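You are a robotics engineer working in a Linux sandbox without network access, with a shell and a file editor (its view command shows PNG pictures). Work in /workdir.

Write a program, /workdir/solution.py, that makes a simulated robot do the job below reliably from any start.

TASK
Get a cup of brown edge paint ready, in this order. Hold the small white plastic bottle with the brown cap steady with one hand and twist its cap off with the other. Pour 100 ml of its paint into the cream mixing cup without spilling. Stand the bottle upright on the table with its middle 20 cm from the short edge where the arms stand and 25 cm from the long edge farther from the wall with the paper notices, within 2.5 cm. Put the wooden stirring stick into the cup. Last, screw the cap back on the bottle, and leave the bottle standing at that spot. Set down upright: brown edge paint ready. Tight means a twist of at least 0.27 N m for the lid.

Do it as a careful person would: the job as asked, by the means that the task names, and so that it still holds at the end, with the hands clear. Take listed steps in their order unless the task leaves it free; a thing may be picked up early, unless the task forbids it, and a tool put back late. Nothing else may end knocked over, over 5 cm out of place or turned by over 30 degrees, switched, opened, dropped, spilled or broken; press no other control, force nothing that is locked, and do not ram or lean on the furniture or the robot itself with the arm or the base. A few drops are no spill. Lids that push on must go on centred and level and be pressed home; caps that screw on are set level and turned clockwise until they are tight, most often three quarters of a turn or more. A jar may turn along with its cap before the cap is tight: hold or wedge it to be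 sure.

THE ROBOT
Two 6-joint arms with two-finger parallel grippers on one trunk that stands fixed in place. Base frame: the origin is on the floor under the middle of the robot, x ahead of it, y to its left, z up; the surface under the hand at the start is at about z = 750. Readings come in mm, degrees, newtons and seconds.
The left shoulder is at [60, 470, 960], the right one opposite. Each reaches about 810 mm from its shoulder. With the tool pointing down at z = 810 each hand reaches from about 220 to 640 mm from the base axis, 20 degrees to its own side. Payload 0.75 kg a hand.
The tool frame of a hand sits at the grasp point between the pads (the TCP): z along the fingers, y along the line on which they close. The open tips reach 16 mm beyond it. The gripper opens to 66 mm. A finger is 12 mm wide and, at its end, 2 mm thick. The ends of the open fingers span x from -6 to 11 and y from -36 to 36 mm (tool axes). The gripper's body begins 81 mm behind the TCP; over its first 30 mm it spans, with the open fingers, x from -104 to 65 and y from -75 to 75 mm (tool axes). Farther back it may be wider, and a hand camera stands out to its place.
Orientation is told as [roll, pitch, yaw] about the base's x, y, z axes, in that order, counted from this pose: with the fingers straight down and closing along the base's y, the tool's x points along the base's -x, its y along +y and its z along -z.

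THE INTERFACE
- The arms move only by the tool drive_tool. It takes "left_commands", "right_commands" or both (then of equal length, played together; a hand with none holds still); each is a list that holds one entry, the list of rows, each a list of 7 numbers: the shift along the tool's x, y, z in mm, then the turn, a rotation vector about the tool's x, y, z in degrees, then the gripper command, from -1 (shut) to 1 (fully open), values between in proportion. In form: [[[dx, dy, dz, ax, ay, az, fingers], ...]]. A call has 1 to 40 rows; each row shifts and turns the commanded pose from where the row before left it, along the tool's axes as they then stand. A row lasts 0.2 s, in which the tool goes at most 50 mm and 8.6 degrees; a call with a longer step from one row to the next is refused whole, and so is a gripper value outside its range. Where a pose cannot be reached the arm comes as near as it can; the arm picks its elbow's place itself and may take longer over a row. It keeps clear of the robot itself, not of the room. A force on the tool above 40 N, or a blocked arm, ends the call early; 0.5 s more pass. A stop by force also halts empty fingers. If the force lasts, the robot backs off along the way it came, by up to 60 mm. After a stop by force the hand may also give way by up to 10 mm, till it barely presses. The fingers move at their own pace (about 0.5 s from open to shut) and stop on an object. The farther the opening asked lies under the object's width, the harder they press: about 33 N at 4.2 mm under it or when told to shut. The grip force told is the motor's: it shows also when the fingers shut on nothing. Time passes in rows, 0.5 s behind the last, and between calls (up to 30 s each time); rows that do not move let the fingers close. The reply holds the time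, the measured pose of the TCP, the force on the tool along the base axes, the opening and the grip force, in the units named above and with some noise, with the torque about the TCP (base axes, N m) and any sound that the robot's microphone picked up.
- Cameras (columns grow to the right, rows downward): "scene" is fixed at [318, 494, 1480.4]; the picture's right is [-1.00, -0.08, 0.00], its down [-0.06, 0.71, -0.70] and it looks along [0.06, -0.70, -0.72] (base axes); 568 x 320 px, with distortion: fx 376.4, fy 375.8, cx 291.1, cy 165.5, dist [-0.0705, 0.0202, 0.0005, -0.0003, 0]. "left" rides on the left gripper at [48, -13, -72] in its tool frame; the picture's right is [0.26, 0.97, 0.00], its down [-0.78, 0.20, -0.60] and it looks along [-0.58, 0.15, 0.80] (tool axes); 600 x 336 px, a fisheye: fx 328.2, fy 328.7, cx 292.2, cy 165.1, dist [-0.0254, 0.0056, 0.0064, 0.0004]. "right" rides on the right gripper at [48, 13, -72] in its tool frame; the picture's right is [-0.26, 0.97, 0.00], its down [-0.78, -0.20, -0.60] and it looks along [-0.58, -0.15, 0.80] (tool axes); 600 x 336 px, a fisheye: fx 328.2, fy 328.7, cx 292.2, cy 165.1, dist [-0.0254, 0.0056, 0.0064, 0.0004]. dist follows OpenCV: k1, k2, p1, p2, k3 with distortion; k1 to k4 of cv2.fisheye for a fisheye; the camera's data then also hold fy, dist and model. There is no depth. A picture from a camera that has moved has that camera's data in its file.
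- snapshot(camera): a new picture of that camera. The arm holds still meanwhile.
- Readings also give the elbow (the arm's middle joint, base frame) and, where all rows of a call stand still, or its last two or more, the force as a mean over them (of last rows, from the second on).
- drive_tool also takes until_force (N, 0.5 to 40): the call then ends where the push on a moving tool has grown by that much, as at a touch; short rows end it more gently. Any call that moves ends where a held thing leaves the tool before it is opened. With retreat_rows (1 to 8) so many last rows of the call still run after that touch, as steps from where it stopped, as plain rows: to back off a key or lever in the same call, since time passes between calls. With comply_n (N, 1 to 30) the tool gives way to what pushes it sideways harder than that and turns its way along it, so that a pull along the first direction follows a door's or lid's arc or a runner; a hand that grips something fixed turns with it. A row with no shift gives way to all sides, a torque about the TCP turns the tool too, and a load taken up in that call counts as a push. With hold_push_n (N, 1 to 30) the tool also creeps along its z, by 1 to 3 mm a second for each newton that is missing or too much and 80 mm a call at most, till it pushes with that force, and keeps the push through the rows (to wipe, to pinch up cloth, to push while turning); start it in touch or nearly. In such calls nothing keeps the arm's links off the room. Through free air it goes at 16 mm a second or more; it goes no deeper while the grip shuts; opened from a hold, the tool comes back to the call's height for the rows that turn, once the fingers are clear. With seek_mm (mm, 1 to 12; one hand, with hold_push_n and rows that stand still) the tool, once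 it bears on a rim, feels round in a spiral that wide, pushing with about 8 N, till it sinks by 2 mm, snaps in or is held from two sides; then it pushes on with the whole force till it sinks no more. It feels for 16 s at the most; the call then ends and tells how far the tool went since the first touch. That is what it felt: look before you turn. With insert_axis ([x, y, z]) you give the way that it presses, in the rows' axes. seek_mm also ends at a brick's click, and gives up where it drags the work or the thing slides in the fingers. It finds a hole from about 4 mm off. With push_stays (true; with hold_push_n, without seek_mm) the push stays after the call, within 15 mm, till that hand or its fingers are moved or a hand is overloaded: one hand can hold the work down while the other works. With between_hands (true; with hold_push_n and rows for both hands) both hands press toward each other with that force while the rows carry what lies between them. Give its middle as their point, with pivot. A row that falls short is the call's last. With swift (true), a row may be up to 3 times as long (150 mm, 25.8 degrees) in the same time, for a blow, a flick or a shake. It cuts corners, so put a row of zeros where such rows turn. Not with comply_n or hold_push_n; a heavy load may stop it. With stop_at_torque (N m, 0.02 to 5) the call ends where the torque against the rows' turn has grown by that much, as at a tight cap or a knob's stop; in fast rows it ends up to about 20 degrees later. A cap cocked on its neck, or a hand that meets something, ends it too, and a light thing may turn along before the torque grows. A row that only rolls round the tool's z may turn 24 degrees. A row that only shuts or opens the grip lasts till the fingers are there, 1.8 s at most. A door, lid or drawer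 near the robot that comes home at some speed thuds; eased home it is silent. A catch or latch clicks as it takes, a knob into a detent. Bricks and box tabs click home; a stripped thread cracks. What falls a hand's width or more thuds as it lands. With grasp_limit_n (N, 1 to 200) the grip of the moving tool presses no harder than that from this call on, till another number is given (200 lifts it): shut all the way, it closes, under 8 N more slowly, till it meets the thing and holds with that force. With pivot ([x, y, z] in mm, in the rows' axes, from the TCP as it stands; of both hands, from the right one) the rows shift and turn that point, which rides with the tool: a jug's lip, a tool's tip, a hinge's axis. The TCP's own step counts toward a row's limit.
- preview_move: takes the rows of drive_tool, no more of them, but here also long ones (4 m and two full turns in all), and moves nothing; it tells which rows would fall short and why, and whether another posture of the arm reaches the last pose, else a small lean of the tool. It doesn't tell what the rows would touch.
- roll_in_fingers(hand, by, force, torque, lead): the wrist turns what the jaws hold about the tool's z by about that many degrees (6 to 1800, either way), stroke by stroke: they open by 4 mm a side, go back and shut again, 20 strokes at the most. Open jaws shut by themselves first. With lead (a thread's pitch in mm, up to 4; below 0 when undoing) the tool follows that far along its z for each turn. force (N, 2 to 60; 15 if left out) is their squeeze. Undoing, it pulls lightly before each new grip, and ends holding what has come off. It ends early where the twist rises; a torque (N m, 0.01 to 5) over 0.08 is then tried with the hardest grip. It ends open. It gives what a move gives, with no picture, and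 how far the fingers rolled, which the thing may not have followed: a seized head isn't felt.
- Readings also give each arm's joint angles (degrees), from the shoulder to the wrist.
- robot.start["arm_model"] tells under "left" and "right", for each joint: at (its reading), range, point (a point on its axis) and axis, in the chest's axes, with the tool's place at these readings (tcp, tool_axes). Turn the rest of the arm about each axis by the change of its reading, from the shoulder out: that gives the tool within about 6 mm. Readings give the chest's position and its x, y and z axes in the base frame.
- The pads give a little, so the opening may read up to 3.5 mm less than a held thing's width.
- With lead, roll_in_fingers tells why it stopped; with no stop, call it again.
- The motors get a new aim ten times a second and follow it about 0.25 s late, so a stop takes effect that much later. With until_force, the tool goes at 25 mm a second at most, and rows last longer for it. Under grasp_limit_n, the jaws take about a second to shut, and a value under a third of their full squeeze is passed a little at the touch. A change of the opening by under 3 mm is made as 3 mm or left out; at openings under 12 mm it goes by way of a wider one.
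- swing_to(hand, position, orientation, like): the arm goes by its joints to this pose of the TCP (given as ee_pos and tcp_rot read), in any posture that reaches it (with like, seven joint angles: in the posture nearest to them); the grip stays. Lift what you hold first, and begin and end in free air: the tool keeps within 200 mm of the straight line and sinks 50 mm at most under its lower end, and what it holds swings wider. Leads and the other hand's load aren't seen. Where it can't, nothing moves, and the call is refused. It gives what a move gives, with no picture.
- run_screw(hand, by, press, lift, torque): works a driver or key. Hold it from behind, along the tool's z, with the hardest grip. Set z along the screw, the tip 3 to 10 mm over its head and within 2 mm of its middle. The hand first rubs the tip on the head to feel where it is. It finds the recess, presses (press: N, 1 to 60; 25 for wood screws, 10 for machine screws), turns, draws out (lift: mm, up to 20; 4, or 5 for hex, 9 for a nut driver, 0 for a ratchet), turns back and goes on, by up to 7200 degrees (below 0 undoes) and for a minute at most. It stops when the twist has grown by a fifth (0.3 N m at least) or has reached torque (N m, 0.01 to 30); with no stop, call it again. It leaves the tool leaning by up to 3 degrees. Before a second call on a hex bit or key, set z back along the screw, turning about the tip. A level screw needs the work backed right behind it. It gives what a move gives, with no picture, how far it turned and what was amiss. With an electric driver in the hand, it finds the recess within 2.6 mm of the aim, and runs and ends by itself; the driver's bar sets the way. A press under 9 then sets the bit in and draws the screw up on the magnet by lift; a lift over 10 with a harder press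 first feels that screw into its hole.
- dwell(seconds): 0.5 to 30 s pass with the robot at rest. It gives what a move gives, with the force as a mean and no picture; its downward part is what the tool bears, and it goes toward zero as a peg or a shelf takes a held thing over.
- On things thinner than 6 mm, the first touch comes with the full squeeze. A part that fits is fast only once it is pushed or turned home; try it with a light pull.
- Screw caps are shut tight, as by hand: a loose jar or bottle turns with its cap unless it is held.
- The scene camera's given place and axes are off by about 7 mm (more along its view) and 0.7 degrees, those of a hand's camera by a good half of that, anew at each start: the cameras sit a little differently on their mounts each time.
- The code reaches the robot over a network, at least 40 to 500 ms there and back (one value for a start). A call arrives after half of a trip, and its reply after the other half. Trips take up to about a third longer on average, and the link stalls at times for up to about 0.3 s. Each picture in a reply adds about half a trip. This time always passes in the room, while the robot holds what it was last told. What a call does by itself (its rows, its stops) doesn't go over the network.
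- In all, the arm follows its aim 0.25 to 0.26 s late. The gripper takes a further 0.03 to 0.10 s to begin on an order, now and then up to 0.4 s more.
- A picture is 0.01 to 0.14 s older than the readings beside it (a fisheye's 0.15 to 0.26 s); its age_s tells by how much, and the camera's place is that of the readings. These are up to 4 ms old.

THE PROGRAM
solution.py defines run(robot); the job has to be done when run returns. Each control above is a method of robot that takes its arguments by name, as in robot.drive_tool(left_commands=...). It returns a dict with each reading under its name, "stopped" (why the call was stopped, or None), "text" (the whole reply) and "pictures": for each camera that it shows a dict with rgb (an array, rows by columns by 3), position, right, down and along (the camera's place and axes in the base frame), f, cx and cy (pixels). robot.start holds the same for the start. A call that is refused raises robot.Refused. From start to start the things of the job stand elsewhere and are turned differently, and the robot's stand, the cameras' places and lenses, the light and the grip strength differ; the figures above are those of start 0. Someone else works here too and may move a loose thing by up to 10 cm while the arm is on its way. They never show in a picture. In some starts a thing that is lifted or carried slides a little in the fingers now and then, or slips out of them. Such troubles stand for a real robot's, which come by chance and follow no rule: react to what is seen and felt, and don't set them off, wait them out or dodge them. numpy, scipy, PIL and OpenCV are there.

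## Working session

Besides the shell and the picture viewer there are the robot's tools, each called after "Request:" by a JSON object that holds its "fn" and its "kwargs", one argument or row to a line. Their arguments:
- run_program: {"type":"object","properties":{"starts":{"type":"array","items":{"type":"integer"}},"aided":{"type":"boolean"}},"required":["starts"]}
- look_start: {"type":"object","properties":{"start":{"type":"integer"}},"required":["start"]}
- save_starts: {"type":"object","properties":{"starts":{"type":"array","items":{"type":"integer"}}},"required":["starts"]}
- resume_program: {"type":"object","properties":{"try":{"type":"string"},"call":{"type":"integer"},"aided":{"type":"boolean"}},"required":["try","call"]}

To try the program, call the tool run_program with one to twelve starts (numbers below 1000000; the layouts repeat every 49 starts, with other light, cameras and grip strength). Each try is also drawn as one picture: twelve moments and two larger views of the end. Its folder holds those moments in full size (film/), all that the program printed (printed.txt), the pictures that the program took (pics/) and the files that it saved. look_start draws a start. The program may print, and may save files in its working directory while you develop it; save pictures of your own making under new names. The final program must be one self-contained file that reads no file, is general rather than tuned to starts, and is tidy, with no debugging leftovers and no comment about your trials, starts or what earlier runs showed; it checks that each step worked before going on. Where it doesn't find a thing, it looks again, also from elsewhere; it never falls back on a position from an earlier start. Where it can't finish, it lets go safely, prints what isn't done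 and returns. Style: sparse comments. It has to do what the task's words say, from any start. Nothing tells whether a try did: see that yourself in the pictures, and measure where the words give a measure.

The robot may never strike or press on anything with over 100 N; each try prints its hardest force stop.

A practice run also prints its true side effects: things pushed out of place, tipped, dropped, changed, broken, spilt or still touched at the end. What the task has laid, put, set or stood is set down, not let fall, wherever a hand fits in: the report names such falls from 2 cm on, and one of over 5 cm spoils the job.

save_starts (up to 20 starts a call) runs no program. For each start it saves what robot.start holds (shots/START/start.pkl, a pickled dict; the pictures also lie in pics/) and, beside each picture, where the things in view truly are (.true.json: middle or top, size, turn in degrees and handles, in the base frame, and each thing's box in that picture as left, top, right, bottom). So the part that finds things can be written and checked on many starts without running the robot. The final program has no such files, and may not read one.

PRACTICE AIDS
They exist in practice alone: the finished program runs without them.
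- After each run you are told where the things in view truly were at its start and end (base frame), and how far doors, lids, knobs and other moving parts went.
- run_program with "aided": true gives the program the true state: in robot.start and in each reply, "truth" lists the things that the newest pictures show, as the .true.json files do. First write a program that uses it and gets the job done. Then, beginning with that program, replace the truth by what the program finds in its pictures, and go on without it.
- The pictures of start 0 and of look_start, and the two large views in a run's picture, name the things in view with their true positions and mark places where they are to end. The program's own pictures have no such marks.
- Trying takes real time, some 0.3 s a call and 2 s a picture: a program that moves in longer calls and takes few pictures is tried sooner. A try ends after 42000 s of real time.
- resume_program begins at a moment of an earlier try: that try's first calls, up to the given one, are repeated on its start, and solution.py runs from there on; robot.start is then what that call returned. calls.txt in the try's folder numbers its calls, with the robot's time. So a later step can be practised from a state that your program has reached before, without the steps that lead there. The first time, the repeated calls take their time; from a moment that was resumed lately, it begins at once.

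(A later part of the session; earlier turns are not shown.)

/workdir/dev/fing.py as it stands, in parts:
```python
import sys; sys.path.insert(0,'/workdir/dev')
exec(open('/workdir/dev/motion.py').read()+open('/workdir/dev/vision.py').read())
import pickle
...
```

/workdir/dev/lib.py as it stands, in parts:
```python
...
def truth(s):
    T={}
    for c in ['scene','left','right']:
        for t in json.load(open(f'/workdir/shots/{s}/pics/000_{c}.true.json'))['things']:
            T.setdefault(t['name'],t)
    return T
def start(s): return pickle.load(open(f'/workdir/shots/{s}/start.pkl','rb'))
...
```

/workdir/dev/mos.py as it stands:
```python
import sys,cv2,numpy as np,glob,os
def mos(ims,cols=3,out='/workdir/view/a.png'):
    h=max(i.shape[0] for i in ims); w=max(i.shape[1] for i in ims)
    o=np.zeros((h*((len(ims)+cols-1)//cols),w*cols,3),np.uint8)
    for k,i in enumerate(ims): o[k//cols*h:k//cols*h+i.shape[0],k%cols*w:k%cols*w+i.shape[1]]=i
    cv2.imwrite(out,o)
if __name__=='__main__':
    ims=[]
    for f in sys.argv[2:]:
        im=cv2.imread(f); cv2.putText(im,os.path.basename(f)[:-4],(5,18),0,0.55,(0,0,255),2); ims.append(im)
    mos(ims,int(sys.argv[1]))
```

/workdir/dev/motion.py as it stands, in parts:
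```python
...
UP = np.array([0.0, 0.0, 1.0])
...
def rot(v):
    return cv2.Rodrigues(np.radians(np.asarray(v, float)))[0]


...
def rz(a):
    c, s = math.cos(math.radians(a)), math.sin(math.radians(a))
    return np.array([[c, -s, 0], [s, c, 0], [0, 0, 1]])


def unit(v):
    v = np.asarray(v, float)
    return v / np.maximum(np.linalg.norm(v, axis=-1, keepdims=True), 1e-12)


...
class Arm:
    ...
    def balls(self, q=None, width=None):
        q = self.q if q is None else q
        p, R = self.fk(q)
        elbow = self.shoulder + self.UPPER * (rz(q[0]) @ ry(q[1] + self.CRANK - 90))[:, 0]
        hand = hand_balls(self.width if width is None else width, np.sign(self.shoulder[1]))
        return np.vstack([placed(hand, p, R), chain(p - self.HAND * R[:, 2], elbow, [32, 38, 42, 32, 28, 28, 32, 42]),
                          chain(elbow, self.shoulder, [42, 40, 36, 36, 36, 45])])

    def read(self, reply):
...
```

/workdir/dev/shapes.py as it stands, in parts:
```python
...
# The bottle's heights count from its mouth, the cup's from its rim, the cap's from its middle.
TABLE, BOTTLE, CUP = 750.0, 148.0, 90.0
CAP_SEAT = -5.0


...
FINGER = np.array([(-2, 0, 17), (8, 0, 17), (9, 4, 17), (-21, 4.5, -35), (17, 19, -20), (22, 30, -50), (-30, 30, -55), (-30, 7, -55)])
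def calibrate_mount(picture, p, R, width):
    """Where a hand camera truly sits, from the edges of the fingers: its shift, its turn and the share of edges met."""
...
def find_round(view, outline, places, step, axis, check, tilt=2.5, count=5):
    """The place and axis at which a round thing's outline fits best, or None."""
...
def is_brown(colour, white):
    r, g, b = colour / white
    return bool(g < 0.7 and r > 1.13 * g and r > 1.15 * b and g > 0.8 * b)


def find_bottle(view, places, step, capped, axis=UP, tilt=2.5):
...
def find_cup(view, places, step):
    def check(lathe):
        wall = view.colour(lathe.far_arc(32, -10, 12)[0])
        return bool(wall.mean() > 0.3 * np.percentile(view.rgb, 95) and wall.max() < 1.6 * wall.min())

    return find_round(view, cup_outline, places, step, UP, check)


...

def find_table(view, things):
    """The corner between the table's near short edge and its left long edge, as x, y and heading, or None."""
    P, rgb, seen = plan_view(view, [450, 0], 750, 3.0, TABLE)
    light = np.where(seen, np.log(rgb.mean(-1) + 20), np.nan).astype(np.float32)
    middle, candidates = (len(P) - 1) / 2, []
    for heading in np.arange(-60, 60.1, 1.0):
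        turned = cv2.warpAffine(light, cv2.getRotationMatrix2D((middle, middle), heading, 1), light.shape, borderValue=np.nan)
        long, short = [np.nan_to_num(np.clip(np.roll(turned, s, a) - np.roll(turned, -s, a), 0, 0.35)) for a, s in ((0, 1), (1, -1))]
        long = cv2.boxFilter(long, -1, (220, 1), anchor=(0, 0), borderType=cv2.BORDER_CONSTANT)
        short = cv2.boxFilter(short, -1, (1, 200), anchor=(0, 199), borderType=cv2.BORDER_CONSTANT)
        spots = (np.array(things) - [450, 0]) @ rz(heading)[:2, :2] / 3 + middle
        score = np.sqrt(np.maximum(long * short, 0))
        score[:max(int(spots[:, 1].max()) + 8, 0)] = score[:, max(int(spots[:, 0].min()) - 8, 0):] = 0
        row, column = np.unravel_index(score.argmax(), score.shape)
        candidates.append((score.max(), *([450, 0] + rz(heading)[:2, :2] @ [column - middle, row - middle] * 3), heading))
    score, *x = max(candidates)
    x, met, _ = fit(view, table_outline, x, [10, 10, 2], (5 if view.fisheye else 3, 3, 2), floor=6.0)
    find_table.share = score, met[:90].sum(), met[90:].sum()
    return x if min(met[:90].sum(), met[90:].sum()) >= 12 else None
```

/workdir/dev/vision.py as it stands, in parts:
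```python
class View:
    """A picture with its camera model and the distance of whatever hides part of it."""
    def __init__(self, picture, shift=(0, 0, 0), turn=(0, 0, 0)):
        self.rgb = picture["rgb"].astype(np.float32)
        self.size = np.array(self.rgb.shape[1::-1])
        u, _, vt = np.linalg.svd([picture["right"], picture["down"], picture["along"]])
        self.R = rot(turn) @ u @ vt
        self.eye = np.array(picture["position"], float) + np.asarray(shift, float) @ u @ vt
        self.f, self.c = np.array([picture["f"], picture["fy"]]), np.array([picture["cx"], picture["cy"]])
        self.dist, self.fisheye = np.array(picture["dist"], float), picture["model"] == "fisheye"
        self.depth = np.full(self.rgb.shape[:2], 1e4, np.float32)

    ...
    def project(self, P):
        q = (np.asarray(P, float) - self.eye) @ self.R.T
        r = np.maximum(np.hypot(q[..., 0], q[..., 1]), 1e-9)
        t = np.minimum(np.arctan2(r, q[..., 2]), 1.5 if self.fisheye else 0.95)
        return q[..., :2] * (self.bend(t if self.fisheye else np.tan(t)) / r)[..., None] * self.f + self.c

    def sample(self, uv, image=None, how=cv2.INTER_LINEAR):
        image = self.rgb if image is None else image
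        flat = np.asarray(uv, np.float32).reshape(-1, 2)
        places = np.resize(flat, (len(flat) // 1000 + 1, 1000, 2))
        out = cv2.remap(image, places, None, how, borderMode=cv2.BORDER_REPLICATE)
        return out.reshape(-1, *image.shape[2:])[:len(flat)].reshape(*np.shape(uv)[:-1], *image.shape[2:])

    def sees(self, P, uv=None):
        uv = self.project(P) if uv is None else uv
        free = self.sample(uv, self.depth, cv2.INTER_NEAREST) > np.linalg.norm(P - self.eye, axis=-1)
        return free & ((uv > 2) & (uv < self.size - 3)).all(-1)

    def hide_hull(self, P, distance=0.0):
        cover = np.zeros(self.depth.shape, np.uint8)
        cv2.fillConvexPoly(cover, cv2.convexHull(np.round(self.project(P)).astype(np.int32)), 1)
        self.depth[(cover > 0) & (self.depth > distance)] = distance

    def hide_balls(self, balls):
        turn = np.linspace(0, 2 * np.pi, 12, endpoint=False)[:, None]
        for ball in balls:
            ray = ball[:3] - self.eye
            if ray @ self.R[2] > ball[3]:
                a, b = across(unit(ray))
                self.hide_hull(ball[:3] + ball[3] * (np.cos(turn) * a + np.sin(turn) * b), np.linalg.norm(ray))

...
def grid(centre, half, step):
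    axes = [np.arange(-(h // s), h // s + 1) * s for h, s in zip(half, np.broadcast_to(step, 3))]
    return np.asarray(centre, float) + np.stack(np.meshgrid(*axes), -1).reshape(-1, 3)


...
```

View /workdir/view/a.png

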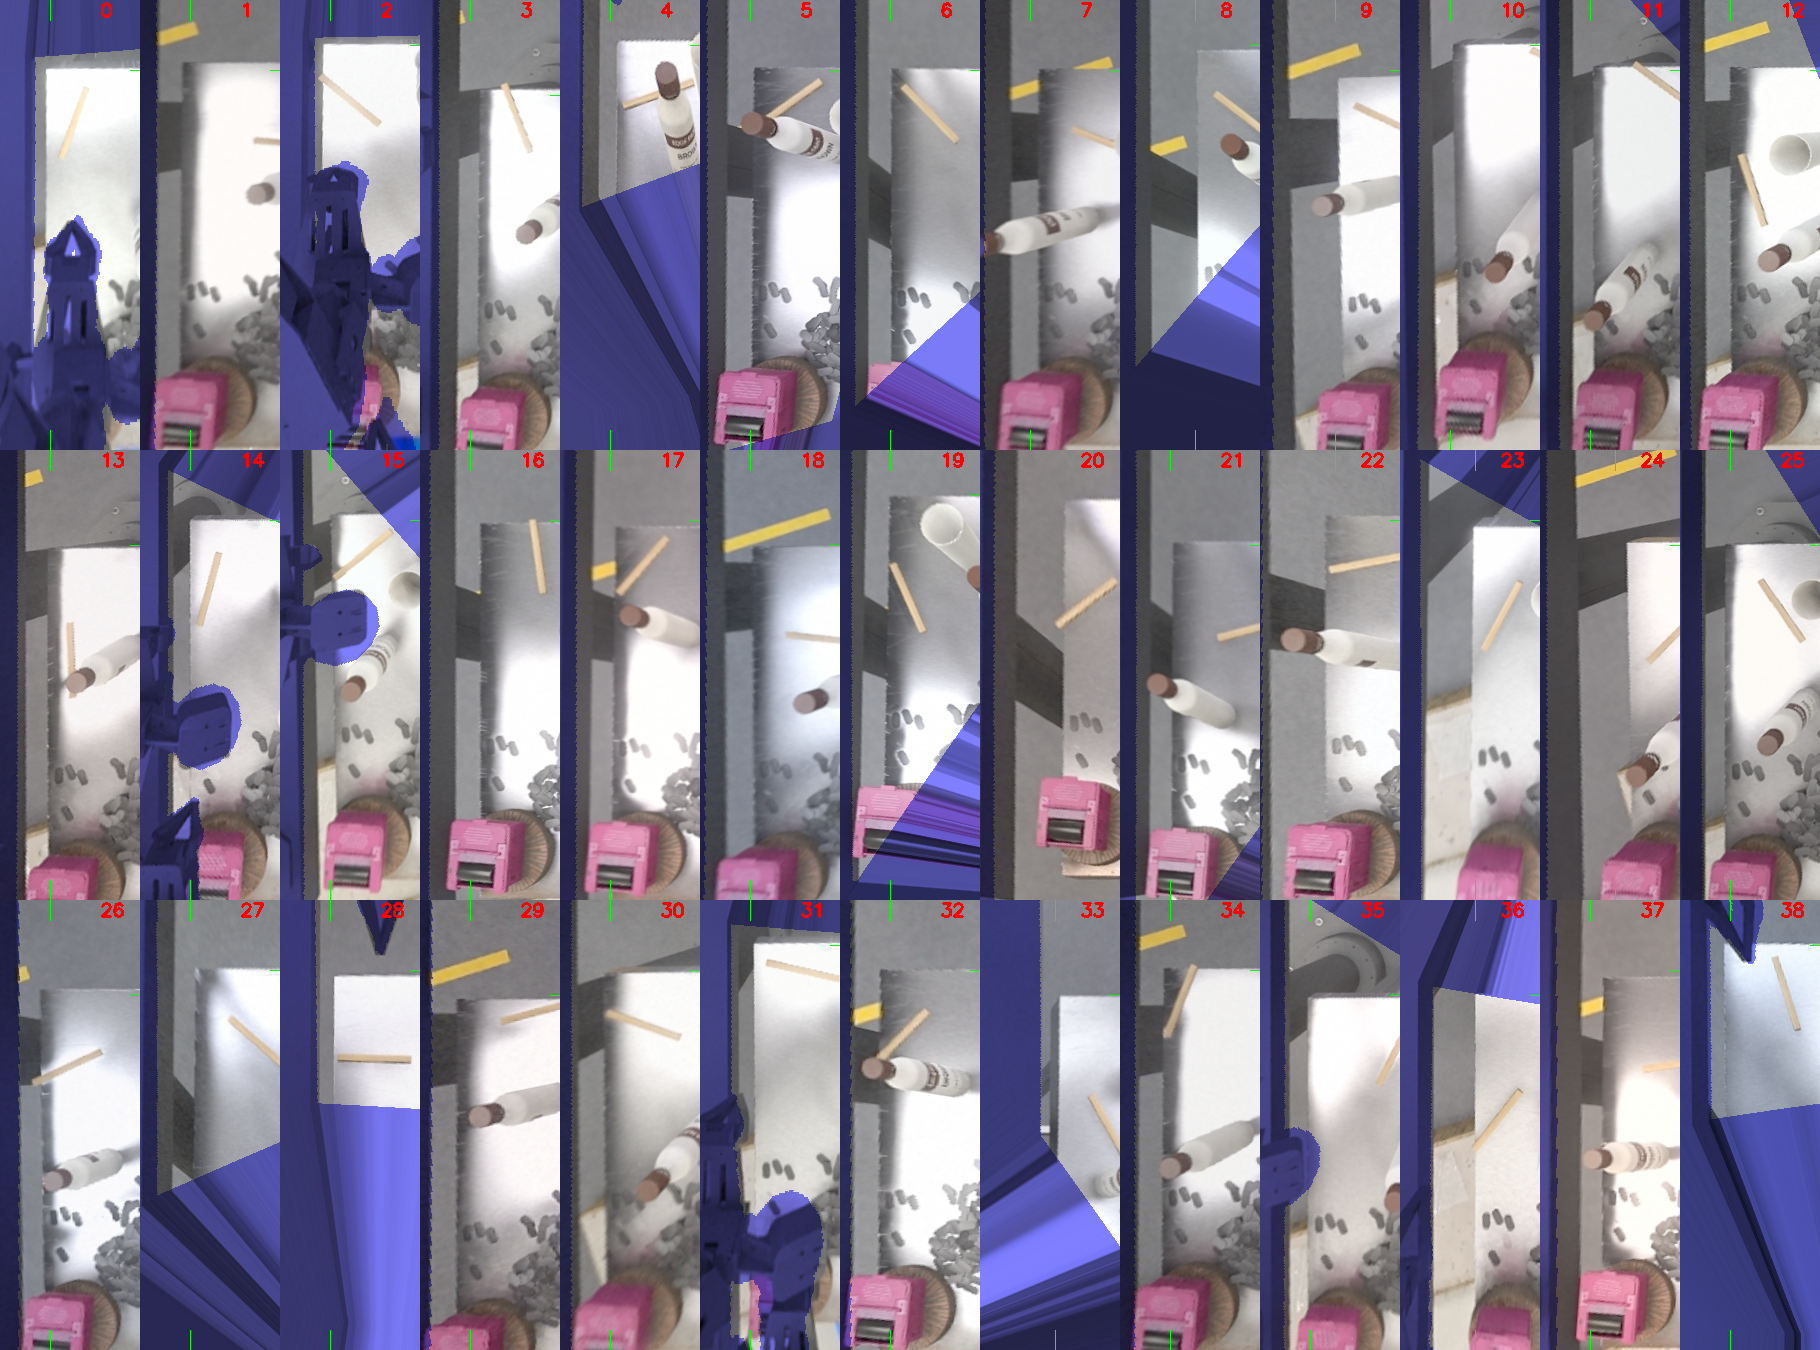

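```bash
cd /workdir; python - <<'E'
import re
s=open('dev/shapes.py').read()
i=s.index('def find_table')
s=s[:i]+'''def line_scores(view, grey, P, outward, signed):
    """How sharp a step of brightness runs along each row of points P, and how many of them are in sight."""
    uv = view.project(P)
    normal = unit(np.gradient(uv, axis=-2))[..., ::-1] * [1, -1]
    normal *= np.sign(((view.project(P + outward) - uv) * normal).sum(-1, keepdims=True))
    a, b, c, d = [view.sample(uv + t * normal, grey) for t in (-3.6, -1.2, 1.2, 3.6)]
    step = (b - c if signed else np.abs(b - c)) - (0.5 if signed else 1.0) * np.maximum(np.abs(a - b), np.abs(c - d))
    seen = view.sees(P, uv) & view.sees(P, uv + 3 * normal)
    return (np.clip(step / (0.3 if signed else 0.08), 0, 1) * seen).sum(-1), seen.sum(-1)


def find_table(view, things):
    """The table's heading and the offsets of its near short edge and left long edge along its own axes; nan if not seen."""
    grey, centre = np.log(view.rgb.mean(-1) + 20), np.mean(things, 0)

    def edges(heading, step):
        R = rz(heading)
        own = (np.array(things) - centre) @ R
        y = own[:, 1].max() + np.arange(15, 420, step)
        P = np.stack(np.broadcast_arrays(np.arange(-400, 401, 8.0), y[:, None], 0), -1)
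        score, seen = line_scores(view, grey, P @ R.T + centre, R[:, 1], True)
        long = score.max(), y[score.argmax()]
        x = own[:, 0].min() - np.arange(15, 420, step)
        P = np.stack(np.broadcast_arrays(x[:, None], own[:, 1].max() + np.arange(-600, 201, 8.0), 0), -1)
        score, seen = line_scores(view, grey, P @ R.T + centre, -R[:, 0], False)
        find_table.share = score, x
        return long[0] + score.max(), heading, (score.max(), x[score.argmax()]), long

    heading = max(edges(h, 3.0) for h in np.arange(-60, 60.1, 1.0))[1]
    _, heading, short, long = max(edges(h, 1.0) for h in heading + np.arange(-1, 1.1, 0.25))
    edges(heading, 1.0)
    return heading, short, long, centre + rz(heading) @ [short[1], long[1], 0]
'''
open('dev/shapes.py','w').write(s)
E
cat > dev/t6.py <<'E'
PARTS=['motion','body','vision','shapes']; exec(open('/workdir/dev/env.py').read())
import time
for s in eval(sys.argv[1]):
    st=start(s); T=truth(s)
    class R_: start=st
    v=View(st['pictures']['scene'])
    for n in('left','right'): v.hide_balls(Arm(R_,n).balls())
    v.hide_hull(np.array([[x,y,z] for x in(-100,180) for y in(-630,630) for z in(790,836)]))
    B=np.r_[T['brown paint bottle']['centre'][:2],898]; C=np.r_[T['mixing cup']['centre'][:2],840]
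    c=find_cup(v,grid(C,[50,50,0],5),5); e=c[0]-C
    t0=time.time()
    h,sh,lo,cor=find_table(v,[np.r_[(k+e)[:2],750] for k in(B,C)])
    g2=cor+rz(h)@[200,-250,0]
    if 'steel table' in T:
        t=T['steel table']; g=np.array(t['top'])+rz(t['yaw']+90)@[-430,130,0]
    sc,x=find_table.share; k=[i for i in range(len(x)) if sc[i]==sc[max(0,i-8):i+9].max() and sc[i]>.3*sc.max() and sc[i]<sc.max()]
    print(s,h,'err',(g2-g-e)[:2].round(0),'scores',round(sh[0]),round(lo[0]),'others',[(int(x[i]-sh[1]),int(sc[i])) for i in k],round(time.time()-t0,1),flush=True)
E
python dev/t6.py "range(30)" > /tmp/a.txt & python dev/t6.py "range(30,60)" > /tmp/b.txt; wait; cat /tmp/a.txt /tmp/b.txt; python - <<'E'
import sys; sys.path.insert(0,'/workdir/dev')
from lib import *
for s in(0,49,1,50,2,51): p=start(s)['pictures']['scene']; print(s,np.round(p['position']),p['f'],p['rgb'].shape)
E
```

```text
0 0.0 err [-3.  2.] scores 48 81 others [] 1.0
1 -0.5 err [-8. -0.] scores 72 55 others [(28, 49)] 1.1
2 0.0 err [-4.  1.] scores 30 80 others [(198, 10), (188, 13), (148, 10), (113, 10), (99, 11)] 1.0
3 -0.75 err [-34.  -1.] scores 91 28 others [(62, 56), (41, 74)] 1.0
4 0.0 err [-31.   1.] scores 48 60 others [(34, 37)] 1.0
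5 0.0 err [-52.   0.] scores 91 29 others [(85, 31), (55, 71)] 1.0
6 -0.5 err [-48.   2.] scores 80 83 others [(46, 72)] 1.0
7 0.25 err [-45.  -2.] scores 81 13 others [(97, 26), (51, 69)] 1.0
8 0.0 err [-87.  -3.] scores 83 44 others [(92, 60)] 1.0
9 1.0 err [-97.  -4.] scores 81 46 others [(99, 72)] 1.0
10 0.75 err [-39.  -3.] scores 88 33 others [(65, 37), (42, 75)] 0.9
11 0.25 err [-37.  -4.] scores 83 21 others [(59, 49), (41, 62)] 0.9
12 -0.25 err [-50.  -2.] scores 84 16 others [(86, 29), (71, 33), (51, 73)] 0.9
13 0.25 err [-3. -3.] scores 76 38 others [(42, 23), (26, 52)] 1.0
14 0.5 err [ 1. -1.] scores 46 19 others [(177, 16), (146, 17), (98, 14), (41, 13)] 0.9
15 1.0 err [-30.  -2.] scores 75 10 others [(36, 44)] 0.9
16 0.5 err [-40.  -3.] scores 91 47 others [(78, 35), (51, 76)] 0.9
17 -0.5 err [-38.  -6.] scores 80 42 others [(69, 49), (46, 70)] 0.9
18 0.0 err [-50.  -4.] scores 88 38 others [(77, 39), (54, 69)] 1.0
19 -1.0 err [ 3. -3.] scores 68 50 others [(25, 24), (-46, 51)] 0.9
20 -0.75 err [-42.  -1.] scores 94 59 others [(97, 66)] 0.9
21 -0.5 err [-37.  -0.] scores 84 70 others [(46, 70)] 0.9
22 0.0 err [-7.  5.] scores 61 40 others [(138, 21), (107, 18), (50, 29), (33, 18), (19, 18), (-82, 19)] 0.9
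23 -0.5 err [-1. -0.] scores 72 16 others [] 0.9
24 0.75 err [-89.  -2.] scores 96 28 others [(100, 58)] 1.0
25 0.0 err [-3. -0.] scores 62 22 others [(142, 20), (16, 50)] 1.0
26 0.5 err [0. 1.] scores 71 50 others [(23, 52)] 1.0
27 -1.25 err [-43.   5.] scores 60 79 others [(68, 21), (43, 46)] 1.0
28 0.0 err [ 5. -2.] scores 32 78 others [(223, 12)] 1.0
29 0.25 err [-19.   1.] scores 77 56 others [(28, 38)] 1.0
30 0.5 err [-4. -2.] scores 72 40 others [(26, 26)] 1.0
31 0.25 err [ 2. -1.] scores 62 50 others [(-14, 19)] 1.0
32 -0.25 err [-6.  3.] scores 75 39 others [(28, 60)] 1.0
33 -1.0 err [-3.  1.] scores 40 70 others [(-17, 31)] 1.0
34 -0.5 err [-6.  2.] scores 73 31 others [(29, 34)] 1.0
35 -0.5 err [ 1. -1.] scores 57 40 others [(199, 22), (184, 19), (154, 23)] 1.0
36 -0.25 err [  3. -66.] scores 74 1 others [] 1.0
37 -0.25 err [-31.  -6.] scores 89 40 others [(69, 43), (44, 74)] 1.0
38 0.0 err [-3. -4.] scores 21 80 others [(293, 14), (124, 7), (97, 6), (14, 6)] 1.0
39 -0.75 err [-45.  -0.] scores 78 53 others [(71, 38), (47, 63)] 0.9
40 -0.5 err [-86.  -0.] scores 60 74 others [(89, 47)] 0.9
41 -0.25 err [-5.  4.] scores 71 84 others [(36, 22), (15, 21)] 0.9
42 0.75 err [ 0. -3.] scores 54 64 others [(-43, 43)] 0.9
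43 0.0 err [1. 3.] scores 72 79 others [(148, 30)] 0.9
44 -0.25 err [ 2. -3.] scores 63 43 others [(82, 25), (53, 25), (21, 39), (-34, 44)] 0.9
45 1.25 err [ 2. -4.] scores 70 48 others [(29, 26), (19, 28), (-47, 40)] 0.9
46 45.75 err [4. 2.] scores 81 76 others [] 1.0
47 0.0 err [-7. -1.] scores 79 28 others [(26, 34)] 1.0
48 -0.5 err [-7. -1.] scores 63 79 others [(35, 26), (18, 21)] 0.9
49 0.0 err [-43.  -4.] scores 86 18 others [(106, 30), (75, 32), (51, 75)] 0.9
50 -0.5 err [-42.   0.] scores 88 48 others [(74, 47), (47, 73)] 0.9
51 0.0 err [35.  0.] scores 16 38 others [(160, 10), (146, 12), (134, 11), (124, 12), (112, 12), (98, 10), (81, 9), (60, 7), (49, 8), (21, 8), (-12, 12)] 0.9
52 0.0 err [-48.  -2.] scores 90 28 others [(77, 34), (51, 74)] 0.9
53 -0.25 err [-2. -1.] scores 54 57 others [] 1.0
54 0.5 err [ 1. -3.] scores 29 65 others [] 1.0
55 -0.25 err [245.   1.] scores 9 84 others [(28, 6), (16, 6), (-44, 5), (-58, 5), (-78, 2), (-105, 5), (-119, 3), (-131, 3), (-157, 4), (-175, 3), (-193, 3), (-215, 3)] 1.0
56 0.75 err [-37.  -3.] scores 82 24 others [(56, 43), (38, 55)] 1.0
57 -0.5 err [-6.  1.] scores 50 28 others [(141, 18)] 1.0
58 0.0 err [0. 3.] scores 61 72 others [(87, 27), (66, 21), (19, 18), (-87, 50)] 1.0
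59 -0.5 err [-36.  -5.] scores 88 72 others [(44, 64)] 1.0
0 [ 318.  494. 1480.] 376.4 (320, 568, 3)
49 [ 882.  312. 1333.] 413.4 (320, 568, 3)
1 [ 909.   83. 1532.] 347.0 (320, 568, 3)
50 [1243. -248. 1662.] 413.4 (320, 568, 3)
2 [ 316.  448. 1560.] 409.3 (320, 568, 3)
51 [   0.  313. 1555.] 406.1 (320, 568, 3)
```

```bash
cd /workdir; python - <<'E'
s=open('dev/shapes.py').read()
s=s.replace('''    seen = view.sees(P, uv) & view.sees(P, uv + 3 * normal)
''','''    seen = view.sees(P, uv) & view.sees(P, uv + 3 * normal) & (signed | (np.minimum(c, d) > black))
''').replace('def line_scores(view, grey, P,','def line_scores(view, grey, black, P,').replace('line_scores(view, grey, P','line_scores(view, grey, black, P')
s=s.replace('''np.mean(things, 0)
''','''np.mean(things, 0)
    black = np.percentile(grey, 3) + 0.3
''')
s=s.replace('''    return bool(g < 0.7 and''','''    is_brown.last = r, g, b
    return bool(g < 0.7 and''')
open('dev/shapes.py','w').write(s)
s=open('dev/t6.py').read()
s=s.replace("for x in(-100,180) for y in(-630,630) for z in(790,836)","for x in(-100,165) for y in(-620,620) for z in(790,833)").replace("    print(s,h","    if np.abs(g2-g-e)[:2].max()>7 or min(sh[0],2*lo[0])<25 or any(sc[i]>.75*sc.max() for i in k): print(s,h")
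open('dev/t6.py','w').write(s)
E
python dev/t6.py "range(30)" > /tmp/a.txt & python dev/t6.py "range(30,60)" > /tmp/b.txt; wait; cat /tmp/a.txt /tmp/b.txt
cat > dev/t7.py <<'E'
PARTS=['motion','body','vision','shapes']; exec(open('/workdir/dev/env.py').read())
ims=[]
for s in eval(sys.argv[1]):
    st=start(s); T=truth(s)
    class R_: start=st
    B=np.r_[T['brown paint bottle']['centre'][:2],898]; C=np.r_[T['mixing cup']['centre'][:2],840]
    out=str(s)
    for n in('scene','left','right'):
        cal=((0,0,0),(0,0,0),0)
        if n!='scene':
            A=Arm(R_,n); cal=calibrate_mount(st['pictures'][n],A.p,A.R,A.width)
        v=View(st['pictures'][n],*cal[:2])
        for m in('left','right'):
            if m!=n: v.hide_balls(Arm(R_,m).balls())
            else:
                for sg in(1,-1): v.hide_hull(((FINGER+[0,A.width/2,0])*[1,sg,1])@A.R.T+A.p)
        is_brown.last=(0,0,0)
        b=find_bottle(v,grid(B,[40,40,0 if n=='scene' else 10],4),4,True); sb=find_round.share; br=np.array(is_brown.last)
        c=find_cup(v,grid(C,[40,40,0],4),4); sc=find_round.share
        def f(k,K):
            if k is None: return '-'
            if n=='scene': return str((k[0]-K)[:2].round(0))
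            w=np.cross(k[1],UP); P=A.p+rot(np.degrees(w))@(k[0]-A.p)
            return f'{(k[0]-K).round(0)}{np.degrees(w[:2]).round(1)}{(P-K).round(0)}'
        out+=f' |{n[0]} {cal[2]:.1f} B {f(b,B)} {sb:.2f} {br if b is None and br[0] else ""} C {f(c,C)} {sc:.2f}'
    print(out.replace('. ',' ').replace('.]',']').replace('  ',' '),flush=True)
E
python dev/t7.py "[0,1,2,3,4,5,6,7,8,9,26,39,46]"
```

```text
1 -0.5 err [-10.   0.] scores 59 55 others [(30, 48)] 1.0
3 -0.25 err [ 7. -2.] scores 63 29 others [(107, 20), (78, 23), (22, 58)] 1.0
7 0.25 err [ 8. -1.] scores 56 13 others [(44, 26)] 1.0
11 0.25 err [ 4. -3.] scores 53 21 others [(79, 21), (17, 44)] 1.0
13 0.25 err [-3. -3.] scores 62 39 others [(53, 21), (42, 23), (26, 50)] 1.0
15 -1.0 err [16. -6.] scores 38 10 others [(25, 16), (-17, 12)] 1.0
16 0.25 err [10. -3.] scores 62 46 others [(116, 20), (32, 22)] 1.0
17 -0.5 err [ 8. -6.] scores 57 42 others [(104, 17), (68, 20), (25, 44)] 1.0
20 -0.5 err [55. -4.] scores 49 59 others [(255, 17), (244, 16), (220, 18), (140, 15), (122, 14), (70, 21), (-47, 17)] 1.0
21 -0.25 err [ 7. -0.] scores 54 71 others [(73, 16), (45, 16), (27, 20)] 1.0
24 1.0 err [12. -1.] scores 46 27 others [(148, 14), (102, 17)] 1.0
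25 -0.25 err [13. -1.] scores 53 22 others [(130, 19), (-17, 46)] 1.1
26 0.5 err [0. 1.] scores 57 50 others [(79, 18), (24, 50)] 1.0
28 -0.25 err [ 5. -2.] scores 32 78 others [(223, 13), (-27, 28)] 1.0
29 0.75 err [-19.   1.] scores 64 56 others [(32, 27)] 1.0
33 -0.75 err [-37.   0.] scores 42 70 others [(36, 27), (17, 26)] 1.0
36 -0.25 err [  3. -66.] scores 72 1 others [] 1.0
37 0.0 err [12. -6.] scores 57 41 others [(71, 20), (25, 39)] 0.9
38 0.0 err [-3. -4.] scores 21 80 others [(293, 14), (124, 7), (97, 6), (14, 6)] 0.9
48 -0.5 err [-7. -1.] scores 42 79 others [(36, 23), (20, 15)] 1.0
54 0.25 err [-25.  -1.] scores 37 65 others [(24, 28)] 1.0
56 0.0 err [18. -3.] scores 49 22 others [(-15, 35)] 1.0
0 |s 0.0 B [-7 -1] 0.86 C [-7 1] 0.82 |l 1.0 B - 0.50 C [ 2 11 7][-1.3 2 ][-5 6 1] 0.83 |r 1.0 B [ 6 -3 0][1.1 2.2][ 1 0 -0] 0.90 C [ 7 -7 3][1.3 2.9][-3 -2 2] 0.74
1 |s 0.0 B - 0.50 [0.49 0.44 0.45] C [-11 14] 0.82 |l 1.0 B - 0.50 C [ -1 -16 13][1.2 2.7][-10 -12 -2] 0.93 |r 0.9 B - 0.50 [0.71 0.69 0.67] C - 0.50
2 |s 0.0 B [ -8 -11] 0.80 C [-10 -1] 0.87 |l 1.0 B - 0.50 C [12 7 7][-2.2 2.7][ 1 -2 -1] 0.84 |r 0.9 B [ 9 -2 -4][1.5 1.3][ 4 3 -5] 0.85 C [ 1 -10  0][1.3 2 ][-7 -4 4] 0.98
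3 |s 0.0 B - 0.50 [0.41 0.36 0.36] C [ 9 10] 0.90 |l 1.0 B [-0 2 2][ 1 -0.9][ 2 4 -0] 0.83 C [-6 4 3][ 1 -0.7][-3 8 3] 0.82 |r 1.0 B [-2 -5 0][1.3 0.2][-3 -0 2] 0.88 C - 0.50
4 |s 0.0 B [8 7] 0.88 C [9 8] 0.91 |l 1.0 B [-9 1 3][0.5 0.3][-10  2  1] 0.86 C [-5 -3 5][0.1 1.1][-9 -3 3] 0.84 |r 0.9 B [ 1 -7 3][0.4 1.6][-3 -6 3] 0.79 C [-1 -6 -5][1.2 0.9][-4 -2 -3] 0.84
5 |s 0.0 B [2 5] 0.93 C [3 5] 0.94 |l 1.0 B [4 6 0][ 0.2 -0.1][ 4 6 -0] 0.99 C - 0.50 |r 1.0 B [ 12 -12 -6][3.7 3.2][ 3 -2 -1] 0.81 C - 0.50
6 |s 0.0 B [ 4 -4] 0.91 C [ 4 -3] 0.78 |l 1.0 B - 0.50 C [ 3 14 3][ 0.4 -0 ][ 3 15 2] 0.75 |r 0.9 B [10 -8 -5][3.1 1.2][ 6 0 -3] 0.59 C - 0.50
7 |s 0.0 B [11 4] 0.98 C [9 4] 0.95 |l 1.0 B [ 9 7 -7][-1.1 1 ][ 5 4 -3] 0.81 C [ 5 11 4][-1.6 1.8][-3 4 -1] 0.96 |r 1.0 B - 0.50 C [ 4 -28  5][ 2.7 -0.2][ 5 -19 18] 0.70
8 |s 0.0 B [ 2 -6] 0.99 C [-1 -7] 0.99 |l 1.0 B - 0.50 C [-7 23 -6][-1.6 -0.5][-5 16 -4] 0.96 |r 0.9 B [9 5 5][-0.2 2.9][-1 5 -4] 0.95 C - 0.50
9 |s 0.0 B [ 5 -13] 0.94 C [ 8 -9] 0.96 |l 1.0 B [10 3 -1][ 0.9 -0.2][11 6 -3] 0.81 C - 0.50 |r 0.9 B [ 11 -13 -5][3.8 2.9][ 4 -3 -3] 0.89 C [ 17 -13  4][3.9 3.2][ 5 1 -7] 0.84
26 |s 0.0 B - 0.50 [0.37 0.31 0.34] C [-18 12] 0.79 |l 1.0 B [-18 -1  3][ 1.8 -2.7][-11  4 -3] 0.62 C [-19 -10 -8][ 1 -2.6][-10 -6  2] 0.90 |r 1.0 B [ 3 -10  2][1.3 0.1][ 3 -4 4] 0.91 C - 0.50
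39 |s 0.0 B - 0.50 [0.47 0.41 0.43] C [ 14 -13] 0.99 |l 1.0 B - 0.50 C [ -0 -18 14][0.3 3 ][-10 -17 -1] 0.98 |r 1.0 B [ 12 -13  8][2.4 3.1][ 1 -4 -2] 0.92 C - 0.50
46 |s 0.0 B - 0.50 [0.43 0.4 0.41] C [-12 12] 0.89 |l 1.0 B - 0.50 C [-14 -3  3][3.4 0.2][-14  9  3] 0.95 |r 1.0 B - 0.50 C - 0.50
```

```bash
cd /workdir; python - <<'E'
s=open('dev/shapes.py').read()
i=s.index('def line_scores')
s=s[:i]+'''def line_scores(view, P, outward, signed=True):
    """How sharp a step of brightness runs along each row of points P; a signed one is darker outward."""
    uv = view.project(P)
    normal = unit(np.gradient(uv, axis=-2))[..., ::-1] * [1, -1]
    normal *= np.sign(((view.project(P + outward) - uv) * normal).sum(-1, keepdims=True))
    a, b, c, d = [view.sample(uv + t * normal, view.grey) for t in (-3.6, -1.2, 1.2, 3.6)]
    beside = np.maximum(np.abs(a - b), np.abs(c - d))
    step = (b - c - beside / 2) / 0.3 if signed else (np.abs(b - c) - beside) / 0.08
    return (np.clip(step, 0, 1) * (view.sees(P, uv) & view.sees(P, uv + 2 * normal))).sum(-1)


def lines(x, y, z):
    return np.stack(np.broadcast_arrays(x, y, z), -1)


def hide_platform(view):
    """The platform's front runs beside the table's edge and must not be taken for it."""
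    front = PLATFORM[1, 0]
    if view.eye[0] > 400:
        x = front + np.arange(-32, 33.0)
        score = line_scores(view, lines(x[:, None], np.arange(-600, 601, 8.0), PLATFORM[0, 2]), [-1, 0, 0])
        hide_platform.last = x[score.argmax()], score.max()
        front = x[score.argmax()] + 8 if score.max() > 15 else front
    view.hide_hull(np.array([(x, y, z) for x in (0, front) for y in PLATFORM[:, 1] for z in PLATFORM[:, 2]]))


def find_table(view, things):
    """The table's heading, the corner of its near short and left long edge, and which of these two edges were seen."""
    centre = np.append(np.mean(things, 0)[:2], TABLE)
    mirrors = view.eye[0] > 400

    def edges(heading, step):
        R = rz(heading)
        own = (np.array(things) - centre) @ R
        x, y = own[:, 0].min() - np.arange(15, 420, step), own[:, 1].max() + np.arange(15, 420, step)
        long = line_scores(view, lines(np.arange(-400, 401, 8.0), y[:, None], 0) @ R.T + centre, R[:, 1])
        short = line_scores(view, lines(x[:, None], y[0] + np.arange(-600, 201, 8.0), 0) @ R.T + centre, -R[:, 0], not mirrors)
        find_table.share = short, x
        return long.max() + short.max(), heading, (x[short.argmax()], y[long.argmax()], 0), (short.max(), long.max())

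    heading = max(edges(h, 3.0) for h in np.arange(-60, 60.1, 1.0))[1]
    _, heading, corner, scores = max(edges(h, 1.0) for h in heading + np.arange(-1, 1.1, 0.25))
    edges(heading, 1.0)
    return heading, centre + rz(heading) @ corner, scores
'''
s=s.replace("TABLE, BOTTLE, CUP = 750.0, 148.0, 90.0\n","TABLE, BOTTLE, CUP = 750.0, 148.0, 90.0\nPLATFORM = np.array([[-200.0, -620, 783], [170, 620, 833]])\n")
open('dev/shapes.py','w').write(s)
s=open('dev/vision.py').read()
s=s.replace("        self.size =","        self.grey = np.log(self.rgb.mean(-1) + 20)\n        self.size =")
open('dev/vision.py','w').write(s)
E
cat > dev/t6.py <<'E'
PARTS=['motion','body','vision','shapes']; exec(open('/workdir/dev/env.py').read())
import time
for s in eval(sys.argv[1]):
    st=start(s); T=truth(s)
    class R_: start=st
    v=View(st['pictures']['scene'])
    for n in('left','right'): v.hide_balls(Arm(R_,n).balls())
    hide_platform.last=(0,0); hide_platform(v)
    B=np.r_[T['brown paint bottle']['centre'][:2],898]; C=np.r_[T['mixing cup']['centre'][:2],840]
    c=find_cup(v,grid(C,[50,50,0],5),5); e=c[0]-C
    h,cor,(sh,lo)=find_table(v,[k+e for k in(B,C)])
    g2=cor+rz(h)@[200,-250,0]; g=np.array([465,-150,0])
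    if 'steel table' in T:
        t=T['steel table']; g=np.array(t['top'])+rz(t['yaw']+90)@[-430,130,0]
    sc,x=find_table.share; k=[i for i in range(len(x)) if sc[i]==sc[max(0,i-8):i+9].max() and sc[i]>.6*sc.max() and sc[i]<sc.max()]
    if len(sys.argv)>2: print(s,v.eye.round(0),round(hide_platform.last[0]-e[0]),round(hide_platform.last[1]))
    elif np.abs(g2-g-e)[:2].max()>7 or min(sh,2*lo)<25 or any(sc[i]>.8*sc.max() for i in k): print(s,v.eye.round(0),h,'err',(g2-g-e)[:2].round(0),'scores',round(sh),round(lo),'others',[(int(x[i]-x[sc.argmax()]),int(sc[i])) for i in k],flush=True)
E
python dev/t6.py "range(30)" > /tmp/a.txt & python dev/t6.py "range(30,60)" > /tmp/b.txt; wait; cat /tmp/a.txt /tmp/b.txt;  python dev/t6.py "range(5,20)" 1
```

```text
1 [ 909.   83. 1532.] -0.5 err [-8. -0.] scores 72 55 others [(28, 48)]
7 [ 948.   18. 1327.] 0.5 err [ 8. -2.] scores 68 13 others []
15 [ 597.  270. 1515.] 1.0 err [ 6. -2.] scores 45 10 others []
16 [ 928. -254. 1403.] 0.25 err [10. -3.] scores 76 46 others []
20 [ 980. -706. 1564.] -0.75 err [-10. 107.] scores 68 59 others []
21 [ 830. -495. 1501.] -0.75 err [ 8. -1.] scores 71 69 others []
22 [1003. -214. 1322.] 0.0 err [-8.  5.] scores 63 40 others []
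24 [ 922.  267. 1329.] 0.75 err [-88.  -2.] scores 97 28 others [(99, 58)]
25 [ 679.  160. 1520.] -0.25 err [-4. -1.] scores 61 22 others [(17, 54)]
28 [ 317. -633. 1332.] -0.25 err [-23.  -2.] scores 42 78 others [(28, 31)]
29 [ 978.   59. 1457.] 0.25 err [-18.   1.] scores 77 56 others []
36 [ 440.  520. 1368.] 0.0 err [  3. -66.] scores 73 1 others []
37 [ 870. -173. 1523.] -0.25 err [-32.  -6.] scores 92 40 others [(45, 73)]
38 [ 465. -575. 1415.] 0.0 err [-2. -3.] scores 22 81 others [(292, 13)]
40 [ 685. -498. 1439.] 0.0 err [-87.  -4.] scores 59 76 others [(90, 47)]
43 [ 380.  616. 1386.] 0.25 err [-79.   1.] scores 86 79 others [(80, 56)]
48 [ 817. -856. 1587.] -0.25 err [-8. -1.] scores 65 76 others []
49 [ 882.  312. 1333.] 0.25 err [-40.  -2.] scores 82 18 others [(45, 73)]
5 [ 904. -164. 1344.] 192 111
6 [ 780. -497. 1425.] 183 114
7 [ 948.   18. 1327.] 193 84
8 [ 782. -344. 1437.] 191 104
9 [ 939.   56. 1472.] 193 66
10 [ 766.  425. 1462.] 192 73
11 [ 736.  321. 1499.] 188 108
12 [ 865.  125. 1368.] 186 97
13 [ 808.  178. 1487.] 184 118
14 [ 498.  371. 1541.] 179 40
15 [ 597.  270. 1515.] 193 51
16 [ 928. -254. 1403.] 187 16
17 [ 814. -220. 1479.] 196 71
18 [1006.   44. 1363.] 193 114
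19 [ 804. -380. 1379.] 195 63
```

Request:
{"fn": "save_starts", "kwargs": {
  "starts": [60,61,62,63,64,65,66,67,68,69,70,71,72,73,74,75,76,77,78,79]
}}

```text
shots/60: start.pkl, pics/000_scene.true.json, pics/000_right.true.json, pics/000_left.true.json
shots/61: start.pkl, pics/000_scene.true.json, pics/000_right.true.json, pics/000_left.true.json
shots/62: start.pkl, pics/000_scene.true.json, pics/000_right.true.json, pics/000_left.true.json
shots/63: start.pkl, pics/000_scene.true.json, pics/000_right.true.json, pics/000_left.true.json
shots/64: start.pkl, pics/000_scene.true.json, pics/000_right.true.json, pics/000_left.true.json
shots/65: start.pkl, pics/000_scene.true.json, pics/000_right.true.json, pics/000_left.true.json
shots/66: start.pkl, pics/000_scene.true.json, pics/000_right.true.json, pics/000_left.true.json
shots/67: start.pkl, pics/000_scene.true.json, pics/000_right.true.json, pics/000_left.true.json
shots/68: start.pkl, pics/000_scene.true.json, pics/000_right.true.json, pics/000_left.true.json
shots/69: start.pkl, pics/000_scene.true.json, pics/000_right.true.json, pics/000_left.true.json
shots/70: start.pkl, pics/000_scene.true.json, pics/000_right.true.json, pics/000_left.true.json
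shots/71: start.pkl, pics/000_scene.true.json, pics/000_right.true.json, pics/000_left.true.json
shots/72: start.pkl, pics/000_scene.true.json, pics/000_right.true.json, pics/000_left.true.json
shots/73: start.pkl, pics/000_scene.true.json, pics/000_right.true.json, pics/000_left.true.json
shots/74: start.pkl, pics/000_scene.true.json, pics/000_right.true.json, pics/000_left.true.json
shots/75: start.pkl, pics/000_scene.true.json, pics/000_right.true.json, pics/000_left.true.json
shots/76: start.pkl, pics/000_scene.true.json, pics/000_right.true.json, pics/000_left.true.json
shots/77: start.pkl, pics/000_scene.true.json, pics/000_right.true.json, pics/000_left.true.json
shots/78: start.pkl, pics/000_scene.true.json, pics/000_right.true.json, pics/000_left.true.json
shots/79: start.pkl, pics/000_scene.true.json, pics/000_right.true.json, pics/000_left.true.json
```

Request:
{"fn": "save_starts", "kwargs": {
  "starts": [80,81,82,83,84,85,86,87,88,89,90,91,92,93,94,95,96,97,98,99]
}}

```text
shots/80: start.pkl, pics/000_scene.true.json, pics/000_right.true.json, pics/000_left.true.json
shots/81: start.pkl, pics/000_scene.true.json, pics/000_right.true.json, pics/000_left.true.json
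shots/82: start.pkl, pics/000_scene.true.json, pics/000_right.true.json, pics/000_left.true.json
shots/83: start.pkl, pics/000_scene.true.json, pics/000_right.true.json, pics/000_left.true.json
shots/84: start.pkl, pics/000_scene.true.json, pics/000_right.true.json, pics/000_left.true.json
shots/85: start.pkl, pics/000_scene.true.json, pics/000_right.true.json, pics/000_left.true.json
shots/86: start.pkl, pics/000_scene.true.json, pics/000_right.true.json, pics/000_left.true.json
shots/87: start.pkl, pics/000_scene.true.json, pics/000_right.true.json, pics/000_left.true.json
shots/88: start.pkl, pics/000_scene.true.json, pics/000_right.true.json, pics/000_left.true.json
shots/89: start.pkl, pics/000_scene.true.json, pics/000_right.true.json, pics/000_left.true.json
shots/90: start.pkl, pics/000_scene.true.json, pics/000_right.true.json, pics/000_left.true.json
shots/91: start.pkl, pics/000_scene.true.json, pics/000_right.true.json, pics/000_left.true.json
shots/92: start.pkl, pics/000_scene.true.json, pics/000_right.true.json, pics/000_left.true.json
shots/93: start.pkl, pics/000_scene.true.json, pics/000_right.true.json, pics/000_left.true.json
shots/94: start.pkl, pics/000_scene.true.json, pics/000_right.true.json, pics/000_left.true.json
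shots/95: start.pkl, pics/000_scene.true.json, pics/000_right.true.json, pics/000_left.true.json
shots/96: start.pkl, pics/000_scene.true.json, pics/000_right.true.json, pics/000_left.true.json
shots/97: start.pkl, pics/000_scene.true.json, pics/000_right.true.json, pics/000_left.true.json
shots/98: start.pkl, pics/000_scene.true.json, pics/000_right.true.json, pics/000_left.true.json
shots/99: start.pkl, pics/000_scene.true.json, pics/000_right.true.json, pics/000_left.true.json
```

```bash
cd /workdir; python - <<'E'
s=open('dev/shapes.py').read()
s=s.replace("[[-200.0, -620, 783], [170, 620, 833]]","[[-200.0, -620, 767], [172, 620, 833]]")
a=s.index("    front = PLATFORM[1, 0]"); b=s.index("    view.hide_hull(np.array([(x, y, z)")
s=s[:a]+'''    front = PLATFORM[1, 0]
    x, z = front + np.arange(-28, 29.0), PLATFORM[0 if view.eye[0] > front else 1, 2]
    score = line_scores(view, lines(x[:, None], np.arange(-600, 601, 8.0), z), [-1, 0, 0])
    peaks = (score > max(0.45 * score.max(), 8)) & (score >= np.roll(score, -1))
    front = x[peaks.argmax()] + 8 if peaks.any() else front
    hide_platform.last = front - 8, score.max()
'''+s[b:]
open('dev/shapes.py','w').write(s)
E
sed -i 's/g=np.array(\[465,-150,0\])/g=np.array([450,-40,0])/' dev/t6.py
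python dev/t6.py "range(50)" > /tmp/a.txt & python dev/t6.py "range(50,100)" > /tmp/b.txt; wait; cat /tmp/a.txt /tmp/b.txt; cat shots/69/pics/000_scene.true.json | grep -o '"steel table[^}]*'
```

```text
1 [ 909.   83. 1532.] -0.5 err [-8. -0.] scores 72 55 others [(28, 48)]
7 [ 948.   18. 1327.] 0.5 err [ 8. -2.] scores 68 13 others []
15 [ 597.  270. 1515.] 1.0 err [ 6. -2.] scores 45 10 others []
16 [ 928. -254. 1403.] 0.25 err [10. -3.] scores 76 46 others []
21 [ 830. -495. 1501.] -0.75 err [ 8. -1.] scores 71 69 others []
22 [1003. -214. 1322.] 0.0 err [-8.  5.] scores 63 40 others []
24 [ 922.  267. 1329.] 0.75 err [12. -1.] scores 59 28 others []
25 [ 679.  160. 1520.] -0.25 err [-4. -1.] scores 61 22 others [(17, 54)]
29 [ 978.   59. 1457.] 0.25 err [-18.   1.] scores 77 56 others []
36 [ 440.  520. 1368.] 0.0 err [  3. -66.] scores 73 1 others []
37 [ 870. -173. 1523.] -0.25 err [13. -6.] scores 73 40 others [(24, 44)]
38 [ 465. -575. 1415.] 0.0 err [-2. -3.] scores 22 81 others [(292, 13)]
48 [ 817. -856. 1587.] -0.25 err [-8. -1.] scores 65 76 others []
49 [ 882.  312. 1333.] 0.0 err [ 8. -3.] scores 77 19 others []
51 [   0.  313. 1555.] 0.5 err [33. -2.] scores 8 39 others [(165, 6), (146, 8), (126, 6), (20, 6)]
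55 [ -23. -400. 1530.] 0.0 err [239.   0.] scores 3 83 others [(37, 2), (16, 2), (-13, 2), (-28, 2)]
60 [ 830.  181. 1504.] -0.75 err [ 8. -4.] scores 68 22 others [(23, 57)]
61 [  29. -396. 1537.] 0.0 err [39. -1.] scores 4 76 others []
64 [ 526.  466. 1407.] 37.75 err [63. -7.] scores 25 16 others [(40, 19), (18, 21), (-20, 18), (-69, 15)]
69 [ 642. -581. 1349.] -0.75 err [-10.  -3.] scores 54 81 others []
70 [1020.  -69. 1870.] -0.25 err [20. -0.] scores 63 52 others [(-24, 50)]
73 [1161.  363. 1582.] -0.5 err [-9.  1.] scores 74 53 others []
76 [ 829. -458. 1437.] -0.25 err [ 9. -0.] scores 71 84 others []
79 [ 786.  270. 1542.] -1.0 err [-10.   2.] scores 66 45 others [(22, 53)]
80 [ 651.  444. 1522.] -1.0 err [17. -4.] scores 44 31 others []
82 [-244. -429. 1318.] -1.0 err [85. -5.] scores 5 67 others []
88 [ 806. -517. 1425.] -0.25 err [7. 1.] scores 72 71 others []
91 [ 848. -340. 1384.] 0.75 err [ 7. -2.] scores 67 38 others []
95 [ 970.  301. 1514.] 45.0 err [-8. -4.] scores 77 66 others []
98 [-157. -466. 1354.] -0.25 err [185.  -5.] scores 1 74 others []
99 [ 280.  607. 1376.] -0.5 err [9. 1.] scores 37 49 others []
"steel table", "top": [880.0, -170.0, 750.0], "size": [740.0, 1240.0], "yaw": -90.0
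```

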